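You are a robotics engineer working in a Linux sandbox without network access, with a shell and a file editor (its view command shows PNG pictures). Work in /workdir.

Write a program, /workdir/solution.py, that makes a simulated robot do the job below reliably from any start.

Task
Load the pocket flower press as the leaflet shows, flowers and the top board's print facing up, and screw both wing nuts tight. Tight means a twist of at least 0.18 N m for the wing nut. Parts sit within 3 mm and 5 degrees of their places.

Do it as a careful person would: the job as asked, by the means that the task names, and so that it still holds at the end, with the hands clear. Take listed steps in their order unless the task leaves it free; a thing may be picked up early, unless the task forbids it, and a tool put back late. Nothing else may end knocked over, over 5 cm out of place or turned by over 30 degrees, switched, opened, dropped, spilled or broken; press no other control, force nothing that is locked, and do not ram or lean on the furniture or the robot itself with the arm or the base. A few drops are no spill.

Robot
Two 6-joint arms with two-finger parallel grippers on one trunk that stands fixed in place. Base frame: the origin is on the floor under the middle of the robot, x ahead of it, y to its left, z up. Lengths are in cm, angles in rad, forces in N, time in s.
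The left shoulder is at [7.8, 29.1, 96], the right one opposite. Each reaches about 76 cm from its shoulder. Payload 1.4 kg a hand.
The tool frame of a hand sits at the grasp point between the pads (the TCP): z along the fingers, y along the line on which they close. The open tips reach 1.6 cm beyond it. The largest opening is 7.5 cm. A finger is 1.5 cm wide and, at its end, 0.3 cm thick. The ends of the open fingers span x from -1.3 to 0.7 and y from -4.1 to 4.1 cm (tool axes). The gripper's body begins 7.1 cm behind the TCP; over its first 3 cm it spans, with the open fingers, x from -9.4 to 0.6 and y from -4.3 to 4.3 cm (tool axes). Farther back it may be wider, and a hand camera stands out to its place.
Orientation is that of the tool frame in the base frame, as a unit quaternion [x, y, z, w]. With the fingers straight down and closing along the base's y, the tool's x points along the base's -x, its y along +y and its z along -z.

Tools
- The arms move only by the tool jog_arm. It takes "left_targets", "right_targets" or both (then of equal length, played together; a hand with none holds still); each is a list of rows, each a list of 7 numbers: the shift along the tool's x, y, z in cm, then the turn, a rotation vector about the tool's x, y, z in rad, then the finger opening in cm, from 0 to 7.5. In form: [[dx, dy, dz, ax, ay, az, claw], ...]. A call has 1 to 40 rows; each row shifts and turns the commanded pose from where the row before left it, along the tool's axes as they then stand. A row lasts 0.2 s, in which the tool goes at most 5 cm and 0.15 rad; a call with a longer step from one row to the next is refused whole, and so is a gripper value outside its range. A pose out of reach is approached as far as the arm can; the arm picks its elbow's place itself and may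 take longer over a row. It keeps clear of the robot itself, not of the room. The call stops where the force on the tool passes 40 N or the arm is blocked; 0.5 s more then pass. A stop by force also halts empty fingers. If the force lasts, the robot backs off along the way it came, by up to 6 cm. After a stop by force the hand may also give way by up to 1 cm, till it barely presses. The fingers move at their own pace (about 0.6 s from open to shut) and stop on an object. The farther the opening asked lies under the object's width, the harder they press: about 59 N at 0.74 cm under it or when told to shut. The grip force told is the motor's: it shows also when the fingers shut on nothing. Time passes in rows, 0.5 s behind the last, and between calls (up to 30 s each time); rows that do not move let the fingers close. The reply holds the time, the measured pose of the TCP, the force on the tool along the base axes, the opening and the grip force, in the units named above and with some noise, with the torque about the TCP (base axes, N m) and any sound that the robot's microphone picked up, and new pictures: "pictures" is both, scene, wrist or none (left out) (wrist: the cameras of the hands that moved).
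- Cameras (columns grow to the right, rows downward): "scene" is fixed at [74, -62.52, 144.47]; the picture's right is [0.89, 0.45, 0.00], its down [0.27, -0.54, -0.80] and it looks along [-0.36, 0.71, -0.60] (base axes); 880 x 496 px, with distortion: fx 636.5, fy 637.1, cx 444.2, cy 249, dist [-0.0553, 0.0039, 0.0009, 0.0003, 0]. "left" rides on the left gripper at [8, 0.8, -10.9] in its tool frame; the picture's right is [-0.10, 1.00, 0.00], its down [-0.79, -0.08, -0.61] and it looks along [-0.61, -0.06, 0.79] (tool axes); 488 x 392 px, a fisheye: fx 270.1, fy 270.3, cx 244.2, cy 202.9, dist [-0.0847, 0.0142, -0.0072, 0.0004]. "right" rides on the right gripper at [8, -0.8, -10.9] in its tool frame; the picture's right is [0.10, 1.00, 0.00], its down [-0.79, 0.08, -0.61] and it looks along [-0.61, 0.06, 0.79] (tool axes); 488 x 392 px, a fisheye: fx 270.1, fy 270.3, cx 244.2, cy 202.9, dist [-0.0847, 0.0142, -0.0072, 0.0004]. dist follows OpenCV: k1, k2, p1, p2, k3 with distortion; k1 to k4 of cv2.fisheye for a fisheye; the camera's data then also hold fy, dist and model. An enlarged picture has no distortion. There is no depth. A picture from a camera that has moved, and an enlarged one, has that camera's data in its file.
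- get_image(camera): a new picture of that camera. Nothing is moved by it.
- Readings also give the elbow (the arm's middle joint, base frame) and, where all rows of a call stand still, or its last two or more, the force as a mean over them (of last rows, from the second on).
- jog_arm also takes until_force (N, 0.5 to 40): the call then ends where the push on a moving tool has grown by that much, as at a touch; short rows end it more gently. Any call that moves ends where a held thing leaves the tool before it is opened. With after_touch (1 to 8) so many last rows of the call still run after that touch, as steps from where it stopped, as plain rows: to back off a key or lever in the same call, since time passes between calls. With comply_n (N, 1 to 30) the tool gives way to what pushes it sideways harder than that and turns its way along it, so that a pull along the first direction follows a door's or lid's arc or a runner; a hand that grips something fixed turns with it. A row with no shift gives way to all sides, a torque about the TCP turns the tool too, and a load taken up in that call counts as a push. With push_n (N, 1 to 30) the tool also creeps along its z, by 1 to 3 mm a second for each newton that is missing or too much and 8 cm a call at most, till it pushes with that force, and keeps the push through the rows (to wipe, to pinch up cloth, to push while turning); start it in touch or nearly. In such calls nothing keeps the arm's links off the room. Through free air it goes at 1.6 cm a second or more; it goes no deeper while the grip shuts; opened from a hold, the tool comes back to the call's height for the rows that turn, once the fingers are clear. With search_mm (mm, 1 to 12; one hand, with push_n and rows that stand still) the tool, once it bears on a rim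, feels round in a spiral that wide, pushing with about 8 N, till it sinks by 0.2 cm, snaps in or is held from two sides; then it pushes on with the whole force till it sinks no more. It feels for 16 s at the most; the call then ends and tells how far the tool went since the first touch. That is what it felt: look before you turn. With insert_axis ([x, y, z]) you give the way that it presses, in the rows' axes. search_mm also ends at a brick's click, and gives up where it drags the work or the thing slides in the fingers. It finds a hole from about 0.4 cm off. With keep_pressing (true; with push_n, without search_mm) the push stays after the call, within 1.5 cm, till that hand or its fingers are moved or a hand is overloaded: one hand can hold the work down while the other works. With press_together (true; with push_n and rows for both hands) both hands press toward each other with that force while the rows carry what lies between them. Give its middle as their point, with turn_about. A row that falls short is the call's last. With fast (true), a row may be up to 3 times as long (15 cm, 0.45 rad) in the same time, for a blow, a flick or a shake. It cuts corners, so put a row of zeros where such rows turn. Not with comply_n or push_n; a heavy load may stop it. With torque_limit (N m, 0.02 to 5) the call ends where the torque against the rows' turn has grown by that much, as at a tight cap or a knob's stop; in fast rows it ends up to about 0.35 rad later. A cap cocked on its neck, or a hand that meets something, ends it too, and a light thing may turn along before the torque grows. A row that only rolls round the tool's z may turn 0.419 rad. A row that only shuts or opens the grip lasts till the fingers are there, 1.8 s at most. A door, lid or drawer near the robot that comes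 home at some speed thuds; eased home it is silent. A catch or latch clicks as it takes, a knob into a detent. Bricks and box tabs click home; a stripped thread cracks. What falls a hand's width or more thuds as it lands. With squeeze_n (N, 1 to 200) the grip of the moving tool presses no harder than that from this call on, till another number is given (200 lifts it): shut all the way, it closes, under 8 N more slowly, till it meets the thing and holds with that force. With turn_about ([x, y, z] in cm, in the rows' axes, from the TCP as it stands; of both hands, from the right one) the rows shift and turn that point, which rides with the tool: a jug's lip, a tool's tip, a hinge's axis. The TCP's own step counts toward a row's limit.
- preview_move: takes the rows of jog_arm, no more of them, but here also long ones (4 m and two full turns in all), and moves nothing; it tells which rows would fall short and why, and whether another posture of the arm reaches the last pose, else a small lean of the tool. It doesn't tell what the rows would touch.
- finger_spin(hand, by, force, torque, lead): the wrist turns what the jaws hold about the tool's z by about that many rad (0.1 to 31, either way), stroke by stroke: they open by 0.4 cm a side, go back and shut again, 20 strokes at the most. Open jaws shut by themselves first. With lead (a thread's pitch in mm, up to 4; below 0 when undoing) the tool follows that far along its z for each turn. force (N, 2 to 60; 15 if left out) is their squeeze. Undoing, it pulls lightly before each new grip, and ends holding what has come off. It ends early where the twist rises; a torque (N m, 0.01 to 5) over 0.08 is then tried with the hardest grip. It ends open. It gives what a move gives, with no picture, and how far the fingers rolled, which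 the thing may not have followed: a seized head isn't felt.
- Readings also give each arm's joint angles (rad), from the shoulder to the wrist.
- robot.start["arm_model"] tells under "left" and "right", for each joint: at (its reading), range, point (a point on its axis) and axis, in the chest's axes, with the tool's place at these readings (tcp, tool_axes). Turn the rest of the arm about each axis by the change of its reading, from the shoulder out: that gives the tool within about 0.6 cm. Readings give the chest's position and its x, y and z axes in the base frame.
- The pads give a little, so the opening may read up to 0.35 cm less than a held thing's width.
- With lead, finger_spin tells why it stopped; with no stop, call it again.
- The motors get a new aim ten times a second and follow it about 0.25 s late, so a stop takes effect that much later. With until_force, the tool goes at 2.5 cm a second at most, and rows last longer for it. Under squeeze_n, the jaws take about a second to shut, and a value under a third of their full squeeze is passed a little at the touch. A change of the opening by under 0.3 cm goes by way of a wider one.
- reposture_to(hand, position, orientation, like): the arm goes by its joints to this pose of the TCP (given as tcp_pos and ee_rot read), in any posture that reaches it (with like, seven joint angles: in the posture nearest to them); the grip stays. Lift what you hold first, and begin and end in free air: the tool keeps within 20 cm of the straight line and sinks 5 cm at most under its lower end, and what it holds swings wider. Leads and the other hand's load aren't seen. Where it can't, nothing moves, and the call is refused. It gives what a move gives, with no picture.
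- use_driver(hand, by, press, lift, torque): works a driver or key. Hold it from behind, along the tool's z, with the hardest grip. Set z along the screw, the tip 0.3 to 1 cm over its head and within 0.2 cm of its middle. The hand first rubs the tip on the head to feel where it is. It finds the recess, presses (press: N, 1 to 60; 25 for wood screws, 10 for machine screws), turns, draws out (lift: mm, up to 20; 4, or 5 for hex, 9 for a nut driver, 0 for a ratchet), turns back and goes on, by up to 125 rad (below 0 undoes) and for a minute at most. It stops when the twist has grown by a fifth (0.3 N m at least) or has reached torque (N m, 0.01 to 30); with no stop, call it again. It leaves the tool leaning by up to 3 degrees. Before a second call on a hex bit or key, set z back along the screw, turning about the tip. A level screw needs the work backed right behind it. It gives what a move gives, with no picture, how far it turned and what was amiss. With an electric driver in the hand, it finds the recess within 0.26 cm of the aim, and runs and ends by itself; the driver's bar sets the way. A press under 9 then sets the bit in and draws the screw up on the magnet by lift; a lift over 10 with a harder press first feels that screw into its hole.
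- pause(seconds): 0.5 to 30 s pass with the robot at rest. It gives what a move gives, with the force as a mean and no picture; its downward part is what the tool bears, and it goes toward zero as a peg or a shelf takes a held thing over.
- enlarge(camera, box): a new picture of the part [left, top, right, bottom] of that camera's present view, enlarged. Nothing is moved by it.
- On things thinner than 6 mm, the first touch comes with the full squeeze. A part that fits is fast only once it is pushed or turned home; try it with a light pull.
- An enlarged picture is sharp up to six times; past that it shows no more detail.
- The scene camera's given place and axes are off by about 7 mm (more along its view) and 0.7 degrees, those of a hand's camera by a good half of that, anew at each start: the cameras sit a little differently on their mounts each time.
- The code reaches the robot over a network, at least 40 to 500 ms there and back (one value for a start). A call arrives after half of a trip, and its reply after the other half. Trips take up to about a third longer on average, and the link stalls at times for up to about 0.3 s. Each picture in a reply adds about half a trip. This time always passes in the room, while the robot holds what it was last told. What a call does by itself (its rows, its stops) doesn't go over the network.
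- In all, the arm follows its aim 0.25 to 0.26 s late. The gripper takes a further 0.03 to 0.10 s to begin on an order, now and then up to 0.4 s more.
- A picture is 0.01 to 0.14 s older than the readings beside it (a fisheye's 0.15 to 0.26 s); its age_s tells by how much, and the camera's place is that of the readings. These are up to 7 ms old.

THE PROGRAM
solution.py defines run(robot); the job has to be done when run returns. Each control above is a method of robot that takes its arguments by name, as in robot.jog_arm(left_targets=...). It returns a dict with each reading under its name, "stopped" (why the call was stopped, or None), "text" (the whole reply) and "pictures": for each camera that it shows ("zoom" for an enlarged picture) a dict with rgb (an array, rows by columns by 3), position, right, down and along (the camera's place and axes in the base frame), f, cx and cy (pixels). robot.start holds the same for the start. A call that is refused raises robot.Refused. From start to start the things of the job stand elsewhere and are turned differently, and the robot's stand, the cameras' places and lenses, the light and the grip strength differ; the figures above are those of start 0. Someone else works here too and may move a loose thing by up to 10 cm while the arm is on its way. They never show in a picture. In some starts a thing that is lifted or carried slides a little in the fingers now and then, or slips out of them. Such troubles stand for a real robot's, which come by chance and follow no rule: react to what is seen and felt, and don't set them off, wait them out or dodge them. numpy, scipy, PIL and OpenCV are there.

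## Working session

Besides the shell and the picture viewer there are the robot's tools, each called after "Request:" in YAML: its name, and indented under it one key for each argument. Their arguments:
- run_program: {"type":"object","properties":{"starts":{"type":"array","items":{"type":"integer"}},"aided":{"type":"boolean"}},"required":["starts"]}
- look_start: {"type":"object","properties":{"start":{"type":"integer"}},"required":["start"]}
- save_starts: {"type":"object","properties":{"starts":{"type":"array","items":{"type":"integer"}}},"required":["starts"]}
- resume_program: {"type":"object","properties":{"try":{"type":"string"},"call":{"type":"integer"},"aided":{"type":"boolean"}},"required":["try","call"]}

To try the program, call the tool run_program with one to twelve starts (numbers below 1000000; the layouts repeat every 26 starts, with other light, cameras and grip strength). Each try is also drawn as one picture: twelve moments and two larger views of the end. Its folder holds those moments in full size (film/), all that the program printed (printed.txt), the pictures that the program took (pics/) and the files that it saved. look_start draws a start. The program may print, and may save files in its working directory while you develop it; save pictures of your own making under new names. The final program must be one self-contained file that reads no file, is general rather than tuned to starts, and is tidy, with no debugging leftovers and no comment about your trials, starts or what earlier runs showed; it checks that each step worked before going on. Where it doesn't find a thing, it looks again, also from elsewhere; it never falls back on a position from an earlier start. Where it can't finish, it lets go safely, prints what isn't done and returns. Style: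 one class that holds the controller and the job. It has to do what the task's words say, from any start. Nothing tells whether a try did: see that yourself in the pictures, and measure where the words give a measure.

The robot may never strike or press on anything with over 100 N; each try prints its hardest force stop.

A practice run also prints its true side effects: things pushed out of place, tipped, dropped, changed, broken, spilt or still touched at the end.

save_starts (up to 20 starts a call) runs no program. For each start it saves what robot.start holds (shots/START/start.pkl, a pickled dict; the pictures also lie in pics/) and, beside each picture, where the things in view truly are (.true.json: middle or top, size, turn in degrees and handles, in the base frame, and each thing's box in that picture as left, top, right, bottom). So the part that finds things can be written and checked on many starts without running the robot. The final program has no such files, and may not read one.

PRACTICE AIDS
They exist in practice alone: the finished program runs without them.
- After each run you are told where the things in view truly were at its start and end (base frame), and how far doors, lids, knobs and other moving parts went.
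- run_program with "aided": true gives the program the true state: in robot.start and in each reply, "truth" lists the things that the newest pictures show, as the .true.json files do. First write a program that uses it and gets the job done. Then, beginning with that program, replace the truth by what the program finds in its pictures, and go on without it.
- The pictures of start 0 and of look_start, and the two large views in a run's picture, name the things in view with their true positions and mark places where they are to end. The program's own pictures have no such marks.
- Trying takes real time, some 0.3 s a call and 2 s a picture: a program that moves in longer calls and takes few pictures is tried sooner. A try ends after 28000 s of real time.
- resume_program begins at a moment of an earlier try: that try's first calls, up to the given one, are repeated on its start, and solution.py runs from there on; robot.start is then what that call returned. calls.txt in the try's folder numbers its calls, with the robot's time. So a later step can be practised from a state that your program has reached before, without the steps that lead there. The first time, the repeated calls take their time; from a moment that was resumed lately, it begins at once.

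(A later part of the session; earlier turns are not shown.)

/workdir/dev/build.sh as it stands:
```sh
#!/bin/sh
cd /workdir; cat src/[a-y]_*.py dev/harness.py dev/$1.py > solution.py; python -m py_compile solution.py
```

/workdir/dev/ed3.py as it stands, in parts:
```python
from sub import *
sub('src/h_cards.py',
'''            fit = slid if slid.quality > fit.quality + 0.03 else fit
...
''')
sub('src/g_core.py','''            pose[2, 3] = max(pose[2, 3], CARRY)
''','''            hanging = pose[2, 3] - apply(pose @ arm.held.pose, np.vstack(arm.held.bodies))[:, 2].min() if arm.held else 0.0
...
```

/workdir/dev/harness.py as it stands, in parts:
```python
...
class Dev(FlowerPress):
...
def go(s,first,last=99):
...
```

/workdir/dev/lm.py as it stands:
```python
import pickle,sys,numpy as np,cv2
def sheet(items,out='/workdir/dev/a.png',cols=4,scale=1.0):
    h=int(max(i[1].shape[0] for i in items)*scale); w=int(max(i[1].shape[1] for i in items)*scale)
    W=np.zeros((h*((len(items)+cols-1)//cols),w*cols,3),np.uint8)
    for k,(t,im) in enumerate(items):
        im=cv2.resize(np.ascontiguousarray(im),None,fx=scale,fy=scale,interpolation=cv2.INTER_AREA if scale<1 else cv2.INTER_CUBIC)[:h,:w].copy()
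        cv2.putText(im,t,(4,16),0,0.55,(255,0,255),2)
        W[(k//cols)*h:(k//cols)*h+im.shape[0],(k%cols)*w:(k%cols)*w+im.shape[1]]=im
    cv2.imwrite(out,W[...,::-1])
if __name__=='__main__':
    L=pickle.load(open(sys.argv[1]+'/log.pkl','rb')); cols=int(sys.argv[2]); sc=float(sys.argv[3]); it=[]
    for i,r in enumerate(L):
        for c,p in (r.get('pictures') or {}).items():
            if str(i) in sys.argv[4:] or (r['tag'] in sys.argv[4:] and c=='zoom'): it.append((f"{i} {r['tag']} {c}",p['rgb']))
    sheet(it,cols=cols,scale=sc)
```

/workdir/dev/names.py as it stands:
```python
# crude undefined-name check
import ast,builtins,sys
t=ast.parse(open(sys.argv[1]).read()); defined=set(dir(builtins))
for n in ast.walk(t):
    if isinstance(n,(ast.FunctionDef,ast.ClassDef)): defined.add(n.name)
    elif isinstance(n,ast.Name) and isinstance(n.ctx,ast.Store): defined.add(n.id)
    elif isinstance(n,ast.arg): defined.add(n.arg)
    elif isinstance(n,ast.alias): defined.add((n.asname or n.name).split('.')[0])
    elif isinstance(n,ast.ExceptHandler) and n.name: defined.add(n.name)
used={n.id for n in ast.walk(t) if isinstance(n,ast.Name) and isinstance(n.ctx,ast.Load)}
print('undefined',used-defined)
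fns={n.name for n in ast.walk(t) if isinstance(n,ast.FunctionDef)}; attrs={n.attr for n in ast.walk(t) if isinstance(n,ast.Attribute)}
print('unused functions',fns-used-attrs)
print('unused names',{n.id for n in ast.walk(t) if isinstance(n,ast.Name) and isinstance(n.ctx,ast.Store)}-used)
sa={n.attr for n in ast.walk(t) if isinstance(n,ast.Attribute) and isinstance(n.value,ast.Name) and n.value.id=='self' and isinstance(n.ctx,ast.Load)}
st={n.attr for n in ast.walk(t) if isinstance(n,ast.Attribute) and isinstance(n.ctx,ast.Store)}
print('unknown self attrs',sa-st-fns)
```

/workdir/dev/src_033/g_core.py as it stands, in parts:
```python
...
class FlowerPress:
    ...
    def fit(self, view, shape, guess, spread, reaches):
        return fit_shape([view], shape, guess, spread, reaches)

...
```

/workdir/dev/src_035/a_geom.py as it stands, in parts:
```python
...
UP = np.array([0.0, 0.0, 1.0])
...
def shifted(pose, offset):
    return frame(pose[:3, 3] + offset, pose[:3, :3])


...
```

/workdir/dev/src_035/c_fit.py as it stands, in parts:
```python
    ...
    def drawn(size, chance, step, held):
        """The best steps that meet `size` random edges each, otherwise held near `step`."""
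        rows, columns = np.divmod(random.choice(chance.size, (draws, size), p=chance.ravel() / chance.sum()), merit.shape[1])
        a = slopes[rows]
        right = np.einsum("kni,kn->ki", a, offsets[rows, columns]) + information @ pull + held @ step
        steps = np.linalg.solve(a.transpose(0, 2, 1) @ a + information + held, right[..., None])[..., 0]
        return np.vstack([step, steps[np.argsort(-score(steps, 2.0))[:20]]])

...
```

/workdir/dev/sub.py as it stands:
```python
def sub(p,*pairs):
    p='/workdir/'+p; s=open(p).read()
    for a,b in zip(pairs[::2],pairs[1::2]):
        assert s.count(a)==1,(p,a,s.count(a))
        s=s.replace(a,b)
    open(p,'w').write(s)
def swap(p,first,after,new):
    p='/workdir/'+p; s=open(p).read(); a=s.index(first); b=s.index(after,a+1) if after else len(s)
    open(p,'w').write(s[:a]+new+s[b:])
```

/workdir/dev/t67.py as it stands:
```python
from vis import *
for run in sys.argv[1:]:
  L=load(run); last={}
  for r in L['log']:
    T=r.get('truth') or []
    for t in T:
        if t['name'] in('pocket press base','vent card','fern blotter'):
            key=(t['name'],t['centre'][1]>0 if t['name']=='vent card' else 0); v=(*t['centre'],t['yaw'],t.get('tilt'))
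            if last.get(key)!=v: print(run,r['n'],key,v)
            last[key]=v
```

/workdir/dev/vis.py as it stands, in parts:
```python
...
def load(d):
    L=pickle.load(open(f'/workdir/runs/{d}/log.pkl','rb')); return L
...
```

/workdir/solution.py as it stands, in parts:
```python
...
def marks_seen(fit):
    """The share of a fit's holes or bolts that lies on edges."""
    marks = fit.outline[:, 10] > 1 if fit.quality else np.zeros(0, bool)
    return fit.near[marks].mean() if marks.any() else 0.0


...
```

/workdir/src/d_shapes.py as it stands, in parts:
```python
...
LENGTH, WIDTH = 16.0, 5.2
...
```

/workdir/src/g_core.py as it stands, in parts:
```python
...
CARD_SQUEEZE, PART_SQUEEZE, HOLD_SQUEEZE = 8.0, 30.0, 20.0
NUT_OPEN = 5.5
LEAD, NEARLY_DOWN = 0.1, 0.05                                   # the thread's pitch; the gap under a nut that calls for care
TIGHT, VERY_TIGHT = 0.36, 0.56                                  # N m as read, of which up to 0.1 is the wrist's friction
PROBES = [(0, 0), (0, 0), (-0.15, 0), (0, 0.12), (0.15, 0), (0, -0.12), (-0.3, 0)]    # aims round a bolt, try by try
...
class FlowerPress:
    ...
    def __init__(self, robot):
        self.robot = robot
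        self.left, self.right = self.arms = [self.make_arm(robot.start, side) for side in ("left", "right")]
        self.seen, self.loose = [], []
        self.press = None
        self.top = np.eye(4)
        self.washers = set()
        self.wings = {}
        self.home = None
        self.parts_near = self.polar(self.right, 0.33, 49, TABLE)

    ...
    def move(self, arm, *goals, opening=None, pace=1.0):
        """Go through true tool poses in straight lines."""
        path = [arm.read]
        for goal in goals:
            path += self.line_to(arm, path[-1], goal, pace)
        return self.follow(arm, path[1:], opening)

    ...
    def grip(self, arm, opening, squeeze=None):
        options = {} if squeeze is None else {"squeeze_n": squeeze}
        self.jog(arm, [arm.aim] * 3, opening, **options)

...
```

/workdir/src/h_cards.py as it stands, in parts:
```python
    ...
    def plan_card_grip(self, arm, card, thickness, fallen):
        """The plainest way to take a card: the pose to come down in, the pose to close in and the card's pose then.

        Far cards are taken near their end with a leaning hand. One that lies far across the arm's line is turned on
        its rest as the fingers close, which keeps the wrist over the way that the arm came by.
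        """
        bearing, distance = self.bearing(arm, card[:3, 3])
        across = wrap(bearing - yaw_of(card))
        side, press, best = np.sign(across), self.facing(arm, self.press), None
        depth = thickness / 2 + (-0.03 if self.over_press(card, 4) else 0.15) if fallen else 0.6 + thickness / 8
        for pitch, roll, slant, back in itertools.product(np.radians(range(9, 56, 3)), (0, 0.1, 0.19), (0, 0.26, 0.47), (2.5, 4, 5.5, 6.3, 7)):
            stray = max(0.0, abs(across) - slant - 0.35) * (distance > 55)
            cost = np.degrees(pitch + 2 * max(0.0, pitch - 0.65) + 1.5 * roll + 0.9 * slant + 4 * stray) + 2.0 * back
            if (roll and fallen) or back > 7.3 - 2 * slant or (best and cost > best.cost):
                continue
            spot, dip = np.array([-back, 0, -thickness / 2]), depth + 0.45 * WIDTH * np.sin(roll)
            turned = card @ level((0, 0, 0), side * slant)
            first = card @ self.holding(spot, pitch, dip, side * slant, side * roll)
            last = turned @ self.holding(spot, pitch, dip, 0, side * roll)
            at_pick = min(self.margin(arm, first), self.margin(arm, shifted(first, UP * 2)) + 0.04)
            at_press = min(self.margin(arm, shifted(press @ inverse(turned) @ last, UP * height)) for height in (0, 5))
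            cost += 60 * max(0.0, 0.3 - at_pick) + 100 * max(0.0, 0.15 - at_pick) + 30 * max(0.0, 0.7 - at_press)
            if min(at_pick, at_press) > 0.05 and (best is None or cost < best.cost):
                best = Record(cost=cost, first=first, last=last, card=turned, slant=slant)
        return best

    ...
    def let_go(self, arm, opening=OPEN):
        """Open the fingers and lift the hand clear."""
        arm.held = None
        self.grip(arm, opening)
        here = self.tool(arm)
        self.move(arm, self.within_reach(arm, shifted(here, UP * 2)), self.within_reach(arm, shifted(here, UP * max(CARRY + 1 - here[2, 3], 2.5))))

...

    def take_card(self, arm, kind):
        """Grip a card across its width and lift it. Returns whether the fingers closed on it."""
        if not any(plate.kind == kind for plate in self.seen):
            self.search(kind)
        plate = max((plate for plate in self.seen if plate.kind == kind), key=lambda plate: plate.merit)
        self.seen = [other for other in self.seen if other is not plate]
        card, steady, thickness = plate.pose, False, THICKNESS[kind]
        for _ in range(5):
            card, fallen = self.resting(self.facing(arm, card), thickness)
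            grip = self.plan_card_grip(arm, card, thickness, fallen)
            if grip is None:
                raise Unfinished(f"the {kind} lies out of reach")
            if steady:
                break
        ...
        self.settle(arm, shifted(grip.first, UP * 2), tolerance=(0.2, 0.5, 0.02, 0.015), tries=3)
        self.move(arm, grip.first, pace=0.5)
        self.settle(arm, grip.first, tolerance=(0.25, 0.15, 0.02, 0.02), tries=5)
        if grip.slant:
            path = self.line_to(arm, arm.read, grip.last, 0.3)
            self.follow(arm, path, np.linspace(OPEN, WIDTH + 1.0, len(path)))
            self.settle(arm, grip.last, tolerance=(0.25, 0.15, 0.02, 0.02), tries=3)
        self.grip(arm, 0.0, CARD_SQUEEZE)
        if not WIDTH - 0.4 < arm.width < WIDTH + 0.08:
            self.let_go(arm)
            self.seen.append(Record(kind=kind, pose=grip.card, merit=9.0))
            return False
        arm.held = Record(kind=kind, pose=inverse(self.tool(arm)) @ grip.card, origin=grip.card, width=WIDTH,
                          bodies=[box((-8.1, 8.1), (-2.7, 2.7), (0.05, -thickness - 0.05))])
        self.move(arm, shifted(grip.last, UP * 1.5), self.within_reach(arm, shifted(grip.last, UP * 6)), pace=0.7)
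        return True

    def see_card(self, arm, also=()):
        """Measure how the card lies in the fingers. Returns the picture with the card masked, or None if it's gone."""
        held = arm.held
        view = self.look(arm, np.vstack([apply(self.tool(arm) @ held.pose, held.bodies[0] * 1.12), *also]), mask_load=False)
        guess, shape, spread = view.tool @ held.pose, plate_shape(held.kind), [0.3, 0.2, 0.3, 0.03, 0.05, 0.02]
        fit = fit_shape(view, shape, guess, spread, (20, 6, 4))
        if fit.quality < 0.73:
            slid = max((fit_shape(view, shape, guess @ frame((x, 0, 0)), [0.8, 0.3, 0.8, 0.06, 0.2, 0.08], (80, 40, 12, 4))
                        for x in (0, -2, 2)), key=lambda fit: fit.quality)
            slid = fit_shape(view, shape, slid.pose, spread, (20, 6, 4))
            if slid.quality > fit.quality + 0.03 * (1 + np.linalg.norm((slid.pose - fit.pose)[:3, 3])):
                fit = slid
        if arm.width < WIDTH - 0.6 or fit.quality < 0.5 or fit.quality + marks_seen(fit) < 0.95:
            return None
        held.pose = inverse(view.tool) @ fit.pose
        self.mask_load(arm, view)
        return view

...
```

Request:
resume_program:
  try: "035_start105"
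  call: 39
  aided: true

```text
start 105: the program ran to its end; ended at 338 s after 111 calls; force stops 0; side effects: none; picture: runs/037_start105/film.png
truly, at the start (base frame, cm): pocket press base middle [40.7, 2.8, 78.9], turned -37.0 degrees; fern blotter middle [69.6, -7.4, 77.8], turned -51.0 degrees; vent card middle [49.8, 11.2, 77.8], turned -46.0 degrees; daisy blotter middle [35.1, 23.2, 77.8], turned -50.0 degrees; vent card middle [36.6, -11.2, 77.8], turned -38.0 degrees; top board middle [42.4, 30.8, 78.1], turned -38.0 degrees; thick washer middle [50.5, -23.6, 78.0], turned -24.0 degrees; thick washer middle [55.6, -25.9, 78.0], turned -24.0 degrees; wing nut middle [52.3, -19.6, 77.7], turned -24.0 degrees; wing nut middle [57.4, -21.9, 77.7], turned -24.0 degrees; paper cup middle [30.9, 42.3, 80.5], turned 135.0 degrees; petal card middle [44.2, 44.2, 76.1], turned 133.0 degrees; drying rest middle [42.4, 30.8, 76.8], turned -38.0 degrees; drying rest middle [35.1, 23.2, 76.8], turned -50.0 degrees; grass seed head middle [49.1, 52.6, 76.1], turned 135.0 degrees; flower stalk middle [32.6, 69.1, 76.8], turned 135.0 degrees
truly, at the end (base frame, cm): pocket press base middle [40.7, 2.8, 78.9], turned -36.0 degrees; fern blotter middle [40.6, 2.9, 78.4], turned -36.0 degrees; vent card middle [49.7, 10.8, 77.8], turned -46.0 degrees; daisy blotter middle [35.1, 23.2, 77.8], turned -50.0 degrees; vent card middle [36.6, -11.2, 77.8], turned -38.0 degrees; top board middle [42.4, 30.8, 78.1], turned -38.0 degrees; thick washer middle [50.5, -23.6, 78.0], turned -24.0 degrees; thick washer middle [55.6, -25.9, 78.0], turned -24.0 degrees; wing nut middle [52.3, -19.6, 77.7], turned -24.0 degrees; wing nut middle [57.4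, -21.9, 77.7], turned -24.0 degrees; paper cup middle [30.9, 42.3, 80.5], turned 135.0 degrees; drying rest middle [42.4, 30.8, 76.8], turned -38.0 degrees; petal card middle [44.2, 44.2, 76.1], turned 133.0 degrees; waxed sheet middle [26.9, 17.0, 76.0], turned 135.0 degrees; rose petal middle [51.8, 48.7, 76.1], turned 135.0 degrees; grass seed head middle [49.1, 52.6, 76.1], turned 135.0 degrees
DONE thread_card@114 cpu 26 calls 150 clock 338
```

```bash
cd /workdir; cat runs/037_start105/log.txt | cut -c1-200; cd dev; python t67.py 037_start105 | tail -22
```

```text
39 CP s1 t91 wall7
42 search<39 fern -> None q 
44 sight_card<43 left fern -> ((71.82 -7.57 77.87 | -0.0 0.4 -50.8) True) q 0.81 
58 take_card<39 left fern -> True q 0.81 5.17
59 see_card<58 left -> rec q 0.65 0.69 0.69 (-4.35 0.02 8.84 | -0.7 -57.9 178.2)
61 see_card<60 left -> rec q 0.58 0.65 0.63 (-4.32 0.02 8.85 | -0.8 -58.0 178.1)
64 find_press<62 left -> rec q 0.29 0.70 0.33 (42.83 2.64 78.20 | 0.0 -0.0 -36.4)
66 see_card<65 left -> rec q 0.73 0.74 0.75 (-4.42 -0.04 7.78 | -1.9 -56.1 176.0)
69 see_card<68 left -> rec q 0.70 0.69 0.70 (-4.26 -0.07 7.49 | -1.7 -56.1 176.3)
69 lower_card<66 left -> arr q 0.70 0.69 0.70 ['[3.0 0.1 -1.3]', '[2.9 -0.4 3.7]']
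73 find_press<71 left -> rec q 0.65 (42.79 2.63 78.20 | 0.0 -0.0 -36.5)
75 see_card<74 left -> rec q 0.68 0.63 0.66 (-4.39 -0.07 7.73 | -1.9 -56.1 176.0)
79 see_card<78 left -> rec q 0.69 0.69 0.70 (-4.27 -0.09 7.51 | -1.6 -56.1 176.3)
79 lower_card<75 left -> arr q 0.69 0.69 0.70 ['[3.2 0.3 -1.1]', '[3.1 0.3 3.5]']
82 see_card<81 left -> rec q 0.69 0.68 0.71 (-4.39 -0.09 7.72 | -1.8 -56.1 176.2)
87 see_card<86 left -> rec q 0.67 0.68 0.69 (-4.23 -0.10 7.45 | -1.6 -56.1 176.4)
87 lower_card<82 left -> arr q 0.67 0.68 0.69 ['[4.3 0.7 -1.1]', '[4.2 1.4 3.9]']
91 find_press<89 left -> rec q 0.67 (42.81 2.57 78.20 | 0.0 -0.0 -36.5)
93 see_card<92 left -> rec q 0.66 0.42 0.65 (-4.36 -0.11 7.68 | -1.7 -56.1 176.4)
97 see_card<96 left -> rec q 0.48 0.69 0.69 (-4.24 -0.13 7.47 | -1.6 -56.1 176.4)
97 lower_card<93 left -> arr q 0.48 0.69 0.69 ['[3.5 -0.3 -0.9]', '[3.4 0.5 4.2]']
100 see_card<99 left -> rec q 0.64 0.62 0.70 (-4.36 -0.13 7.68 | -1.8 -56.1 176.2)
103 see_card<102 left -> rec q 0.68 0.67 0.68 (-4.21 -0.15 7.42 | -1.6 -56.1 176.4)
103 lower_card<100 left -> arr q 0.68 0.67 0.68 ['[5.4 -1.3 -0.8]', '[5.3 -1.1 4.4]']
107 find_press<105 left -> rec q 0.65 (42.84 2.59 78.20 | 0.0 -0.0 -36.4)
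109 see_card<108 left -> rec q 0.67 0.68 0.68 (-4.38 -0.11 7.72 | -2.0 -56.1 176.1)
113 see_card<112 left -> rec q 0.60 0.58 0.64 (-4.32 -0.13 7.60 | -1.5 -56.1 176.7)
113 lower_card<109 left -> arr q 0.60 0.58 0.64 ['[4.2 -0.5 -1.7]', '[4.2 -0.4 2.1]']
114 thread_card<59 left -> False q 0.60 0.58 0.64 
118 put_back<114 left -> None q 
122 sight_card<121 left fern -> ((71.83 -6.93 78.24 | 0.1 -0.1 -36.3) True) q 0.85 
133 take_card<120 left fern -> True q 0.85 5.17
134 see_card<133 left -> rec q 0.65 0.60 0.66 (-4.72 -0.12 6.75 | 1.0 -50.1 -178.5)
136 see_card<135 left -> rec q 0.47 0.44 0.55 (-4.75 -0.15 6.77 | 1.2 -49.9 -178.1)
144 see_card<143 left -> rec q 0.60 0.60 0.60 (-4.82 -0.13 6.81 | 0.9 -49.7 -178.6)
144 lower_card<136 left -> arr q 0.60 0.60 0.60 ['[0.6 0.3 -13.3]', '[0.6 1.0 -12.5]']
145 thread_card<134 left -> True q 0.60 0.60 0.60 
148 layer_is_on<147 left fern -> True q 0.73 0.84 0.84 
148 CP end t331 wall418
037_start105 108 ('fern blotter', 0) (40.4, 3.2, 83.5, -37.0, 2)
037_start105 110 ('fern blotter', 0) (40.2, 3.5, 82.7, -37.0, 2)
037_start105 111 ('fern blotter', 0) (40.3, 3.6, 82.6, -37.0, 2)
037_start105 112 ('fern blotter', 0) (40.9, 3.1, 82.5, -37.0, 4)
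037_start105 114 ('fern blotter', 0) (41.2, 2.9, 85.1, -37.0, 5)
037_start105 115 ('fern blotter', 0) (69.5, -7.1, 79.6, -37.0, 2)
037_start105 116 ('fern blotter', 0) (69.4, -6.8, 79.1, -37.0, 1)
037_start105 117 ('fern blotter', 0) (69.3, -6.7, 79.0, -37.0, 1)
037_start105 118 ('fern blotter', 0) (69.4, -6.8, 78.4, -37.0, 1)
037_start105 118 ('vent card', True) (49.7, 10.8, 78.0, -46.0, 11)
037_start105 119 ('fern blotter', 0) (69.4, -6.8, 77.8, -36.0, 0)
037_start105 120 ('vent card', True) (49.7, 10.8, 77.8, -46.0, 0)
037_start105 132 ('fern blotter', 0) (69.5, -6.8, 77.8, -37.0, 0)
037_start105 133 ('fern blotter', 0) (69.2, -7.0, 83.2, -37.0, 0)
037_start105 135 ('fern blotter', 0) (40.8, 2.9, 83.1, -36.0, 0)
037_start105 137 ('fern blotter', 0) (40.6, 2.9, 82.3, -36.0, 1)
037_start105 138 ('fern blotter', 0) (40.8, 2.8, 82.5, -36.0, 0)
037_start105 142 ('fern blotter', 0) (40.7, 2.9, 82.4, -36.0, 0)
037_start105 143 ('pocket press base', 0) (40.7, 2.8, 78.9, -36.0, 0)
037_start105 143 ('fern blotter', 0) (40.7, 2.9, 80.7, -36.0, 0)
037_start105 145 ('fern blotter', 0) (40.6, 2.9, 78.9, -36.0, 0)
037_start105 146 ('fern blotter', 0) (40.6, 2.9, 78.4, -36.0, 0)
```

```bash
cd /workdir/dev; python - <<'E'
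from vis import *
L=load('037_start105')
seen=set()
for r in L['log']:
    for t in r.get('truth') or []:
        if t['name']=='drying rest' and tuple(t['centre']) not in seen: seen.add(tuple(t['centre'])); print(r['n'],{k:v for k,v in t.items() if k!='box'})
E
```

```text
40 {'name': 'drying rest', 'centre': [35.1, 23.2, 76.8], 'size': [11.0, 3.2, 1.6], 'yaw': -50.0, 'tilt': 0, 'foot_top_z': [76.0, 77.6]}
40 {'name': 'drying rest', 'centre': [49.8, 11.2, 76.8], 'size': [11.0, 3.2, 1.6], 'yaw': -46.0, 'tilt': 0, 'foot_top_z': [76.0, 77.6]}
40 {'name': 'drying rest', 'centre': [42.4, 30.8, 76.8], 'size': [11.0, 3.2, 1.6], 'yaw': -38.0, 'tilt': 0, 'foot_top_z': [76.0, 77.6]}
40 {'name': 'drying rest', 'centre': [36.6, -11.2, 76.8], 'size': [11.0, 3.2, 1.6], 'yaw': -38.0, 'tilt': 0, 'foot_top_z': [76.0, 77.6]}
43 {'name': 'drying rest', 'centre': [69.6, -7.4, 76.8], 'size': [11.0, 3.2, 1.6], 'yaw': -51.0, 'tilt': 0, 'foot_top_z': [76.0, 77.6]}
51 {'name': 'drying rest', 'centre': [49.8, 11.1, 76.8], 'size': [11.0, 3.2, 1.6], 'yaw': -46.0, 'tilt': 0, 'foot_top_z': [76.0, 77.6]}
53 {'name': 'drying rest', 'centre': [49.7, 11.0, 77.1], 'size': [11.0, 3.2, 1.6], 'yaw': -46.0, 'tilt': 10, 'foot_top_z': [76.0, 78.2]}
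118 {'name': 'drying rest', 'centre': [49.9, 11.1, 76.8], 'size': [11.0, 3.2, 1.6], 'yaw': -46.0, 'tilt': 0, 'foot_top_z': [76.0, 77.6]}
```

```bash
cd /workdir/dev && cat > ed4.py <<'E'
from sub import *
sub('src/h_cards.py',
'''                best = Record(cost=cost, first=first, last=last, card=turned, slant=slant)
''','''                best = Record(cost=cost, first=first, last=last, card=turned, slant=slant, pitch=pitch)
''',
'''    def take_card(self, arm, kind):
        """Grip a card across its width and lift it. Returns whether the fingers closed on it."""
''','''    def take_card(self, arm, kind):
        """Grip a card across its width and lift it. Returns whether it is now held.

        A card so far off that the camera would see it edge-on in the hand is first only drawn nearer on its rest.
        """
''',
'''        if not WIDTH - 0.4 < arm.width < WIDTH + 0.08:
            self.let_go(arm)
            self.seen.append(Record(kind=kind, pose=grip.card, merit=9.0))
            return False
''','''        gripped = WIDTH - 0.4 < arm.width < WIDTH + 0.08
        draw = gripped and grip.pitch > STEEPEST and kind not in self.drawn
        way = -2.5 * card[:3, 0] * draw
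        if draw:
            self.drawn.add(kind)
            self.move(arm, *(shifted(grip.last, offset) for offset in (UP, UP + way, UP * 0.4 + way)), pace=0.4)
        if draw or not gripped:
            self.let_go(arm)
            self.seen.append(Record(kind=kind, pose=shifted(grip.card, way), merit=9.0))
            return False
''')
sub('src/g_core.py','''        self.washers = set()
''','''        self.drawn, self.washers = set(), set()
''','''NUT_OPEN = 5.5
''','''NUT_OPEN = 5.5
STEEPEST = 0.86                                                 # rad of lean up to which the camera sees a held card's face
''')
E
python ed4.py; cat > e22.py <<'E'
def run(robot):
    s=Dev(robot,'035_start105','s1'); s.drawn=set(); go(s,1,2)
E
cd ..; sh dev/build.sh e22
```

```text
(no output)
```

Request:
resume_program:
  try: "035_start105"
  call: 39
  aided: true

```text
start 105: the program ran to its end; ended at 194 s after 50 calls; force stops 0; side effects: none; picture: runs/038_start105/film.png
truly, at the start (base frame, cm): pocket press base middle [40.7, 2.8, 78.9], turned -37.0 degrees; fern blotter middle [69.6, -7.4, 77.8], turned -51.0 degrees; vent card middle [49.8, 11.2, 77.8], turned -46.0 degrees; daisy blotter middle [35.1, 23.2, 77.8], turned -50.0 degrees; vent card middle [36.6, -11.2, 77.8], turned -38.0 degrees; top board middle [42.4, 30.8, 78.1], turned -38.0 degrees; thick washer middle [50.5, -23.6, 78.0], turned -24.0 degrees; thick washer middle [55.6, -25.9, 78.0], turned -24.0 degrees; wing nut middle [52.3, -19.6, 77.7], turned -24.0 degrees; wing nut middle [57.4, -21.9, 77.7], turned -24.0 degrees; paper cup middle [30.9, 42.3, 80.5], turned 135.0 degrees; petal card middle [44.2, 44.2, 76.1], turned 133.0 degrees; drying rest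 middle [42.4, 30.8, 76.8], turned -38.0 degrees; drying rest middle [35.1, 23.2, 76.8], turned -50.0 degrees; grass seed head middle [49.1, 52.6, 76.1], turned 135.0 degrees; flower stalk middle [32.6, 69.1, 76.8], turned 135.0 degrees
truly, at the end (base frame, cm): pocket press base middle [40.6, 2.9, 78.9], turned -37.0 degrees; fern blotter middle [40.6, 2.8, 78.4], turned -37.0 degrees; vent card middle [49.7, 10.9, 77.8], turned -46.0 degrees; daisy blotter middle [35.1, 23.2, 77.8], turned -50.0 degrees; vent card middle [36.6, -11.2, 77.8], turned -38.0 degrees; top board middle [42.4, 30.8, 78.1], turned -38.0 degrees; thick washer middle [50.5, -23.6, 78.0], turned -24.0 degrees; thick washer middle [55.6, -25.9, 78.0], turned -24.0 degrees; wing nut middle [52.3, -19.6, 77.7], turned -24.0 degrees; wing nut middle [57.4, -21.9, 77.7], turned -24.0 degrees; paper cup middle [30.9, 42.3, 80.5], turned 135.0 degrees; drying rest middle [42.4, 30.8, 76.8], turned -38.0 degrees; petal card middle [44.2, 44.2, 76.1], turned 133.0 degrees; waxed sheet middle [26.9, 17.0, 76.0], turned 135.0 degrees; grass seed head middle [49.1, 52.6, 76.1], turned 135.0 degrees; rose petal middle [51.8, 48.7, 76.1], turned 135.0 degrees
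DONE take_card@61 cpu 14 calls 89 clock 194
```

```bash
cd /workdir; cat runs/038_start105/log.txt | cut -c1-200; cd dev; python t67.py 038_start105 | tail -32 | cut -c14-
```

```text
39 CP s1 t91 wall10
42 search<39 fern -> None q 
44 sight_card<43 left fern -> ((71.65 -7.42 77.46 | -0.2 0.8 -50.8) True) q 0.81 
61 take_card<39 left fern -> False q 0.81 7.49
63 sight_card<62 left fern -> ((70.41 -6.18 78.28 | 0.1 -0.1 -37.1) True) q 0.86 
71 take_card<61 left fern -> True q 0.86 5.17
72 see_card<71 left -> rec q 0.76 (-5.50 0.24 6.32 | -2.0 -44.3 177.4)
74 see_card<73 left -> rec q 0.50 0.52 0.52 (-5.53 0.23 6.37 | -1.9 -44.3 177.3)
77 find_press<75 left -> rec q 0.30 0.69 0.33 (42.70 2.54 78.20 | 0.0 -0.0 -36.4)
79 see_card<78 left -> rec q 0.46 0.43 0.49 (-5.51 0.22 6.40 | -1.7 -44.4 177.4)
83 see_card<82 left -> rec q 0.63 0.63 0.63 (-5.46 0.20 6.29 | -2.0 -44.4 177.6)
83 lower_card<79 left -> arr q 0.63 0.63 0.63 ['[-2.7 0.4 -14.1]', '[-2.7 0.5 -14.8]']
84 thread_card<72 left -> True q 0.63 0.63 0.63 
87 layer_is_on<86 left fern -> True q 0.70 0.80 0.80 
87 CP end t187 wall150
40 ('pocket press base', 0) (40.7, 2.8, 78.9, -37.0, 0)
40 ('fern blotter', 0) (69.6, -7.4, 77.8, -51.0, 0)
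40 ('vent card', True) (49.8, 11.2, 77.8, -46.0, 0)
40 ('vent card', False) (36.6, -11.2, 77.8, -38.0, 0)
50 ('vent card', True) (49.8, 11.1, 77.8, -46.0, 0)
53 ('vent card', True) (49.9, 11.1, 77.8, -46.0, 0)
54 ('fern blotter', 0) (69.7, -7.7, 77.8, -45.0, 0)
54 ('vent card', True) (49.4, 10.7, 78.0, -46.0, 11)
55 ('vent card', True) (49.4, 10.7, 78.0, -46.0, 10)
58 ('fern blotter', 0) (70.3, -7.6, 77.8, -37.0, 0)
58 ('vent card', True) (49.4, 10.6, 78.0, -46.0, 10)
59 ('fern blotter', 0) (68.2, -6.0, 77.9, -37.0, 2)
59 ('vent card', True) (49.7, 10.9, 77.8, -46.0, 0)
60 ('fern blotter', 0) (68.2, -6.0, 77.8, -37.0, 0)
70 ('fern blotter', 0) (68.2, -6.1, 77.8, -36.0, 0)
71 ('fern blotter', 0) (68.3, -5.8, 84.1, -35.0, 1)
73 ('fern blotter', 0) (39.0, 1.3, 83.0, -39.0, 0)
75 ('fern blotter', 0) (39.0, 1.1, 86.3, -40.0, 1)
76 ('fern blotter', 0) (38.3, -12.6, 88.8, -37.0, 30)
78 ('fern blotter', 0) (40.4, 2.8, 83.0, -37.0, 1)
80 ('fern blotter', 0) (40.6, 2.8, 82.3, -37.0, 0)
81 ('fern blotter', 0) (40.7, 2.9, 82.4, -36.0, 1)
82 ('pocket press base', 0) (40.6, 2.9, 78.9, -37.0, 0)
82 ('fern blotter', 0) (40.6, 3.0, 80.6, -36.0, 0)
84 ('fern blotter', 0) (40.6, 2.8, 78.9, -37.0, 0)
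85 ('fern blotter', 0) (40.6, 2.8, 78.4, -37.0, 0)
```

```bash
cd /workdir/dev; python fits.py 038_start105 3 0.8 74 79
```

```text
(no output)
```

View /workdir/dev/a.png

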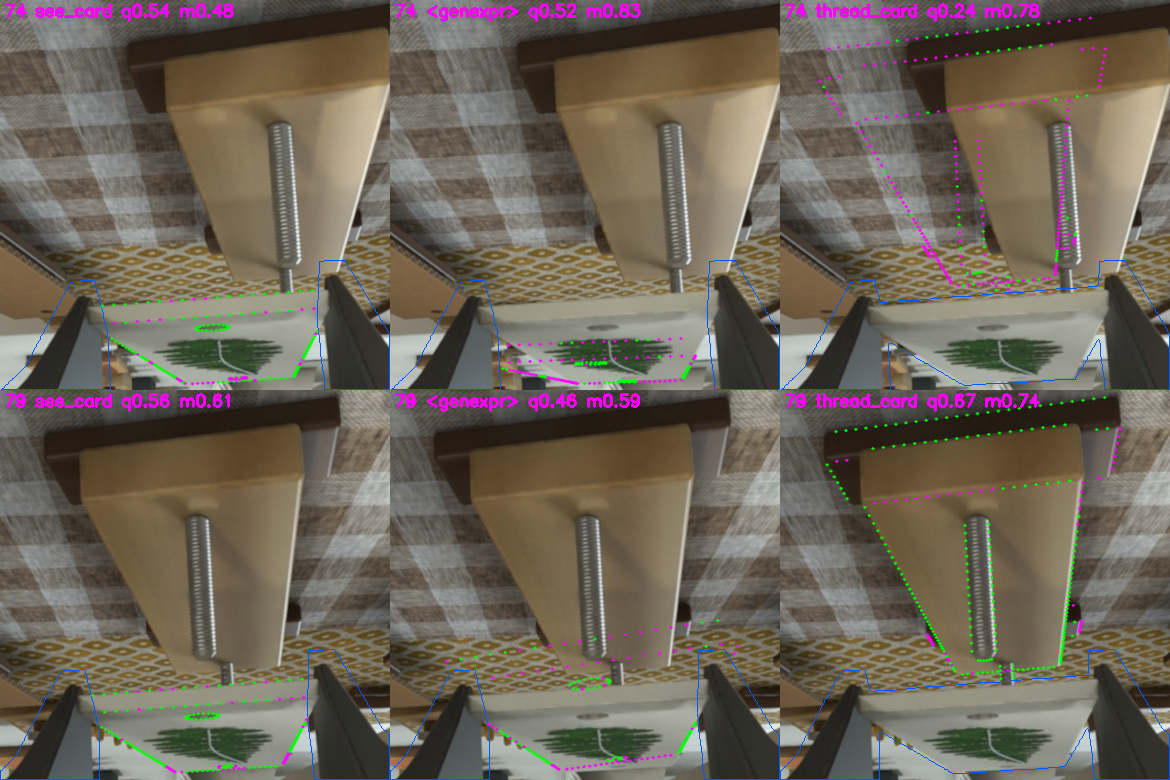

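```bash
cd /workdir/dev && python - <<'E'
from sub import *
sub('src/h_cards.py','fit.quality < 0.5 or fit.quality + marks_seen(fit) < 0.95','fit.quality < 0.45 or fit.quality + marks_seen(fit) < 0.88')
E
cd ..; sh dev/build.sh e20; python dev/names.py solution.py; rm -rf dev/src_039; cp -r src dev/src_039
```

```text
undefined set()
unused functions {'__getattr__', 'tru'}
unused names {'_', 'D'}
unknown self attrs set()
```

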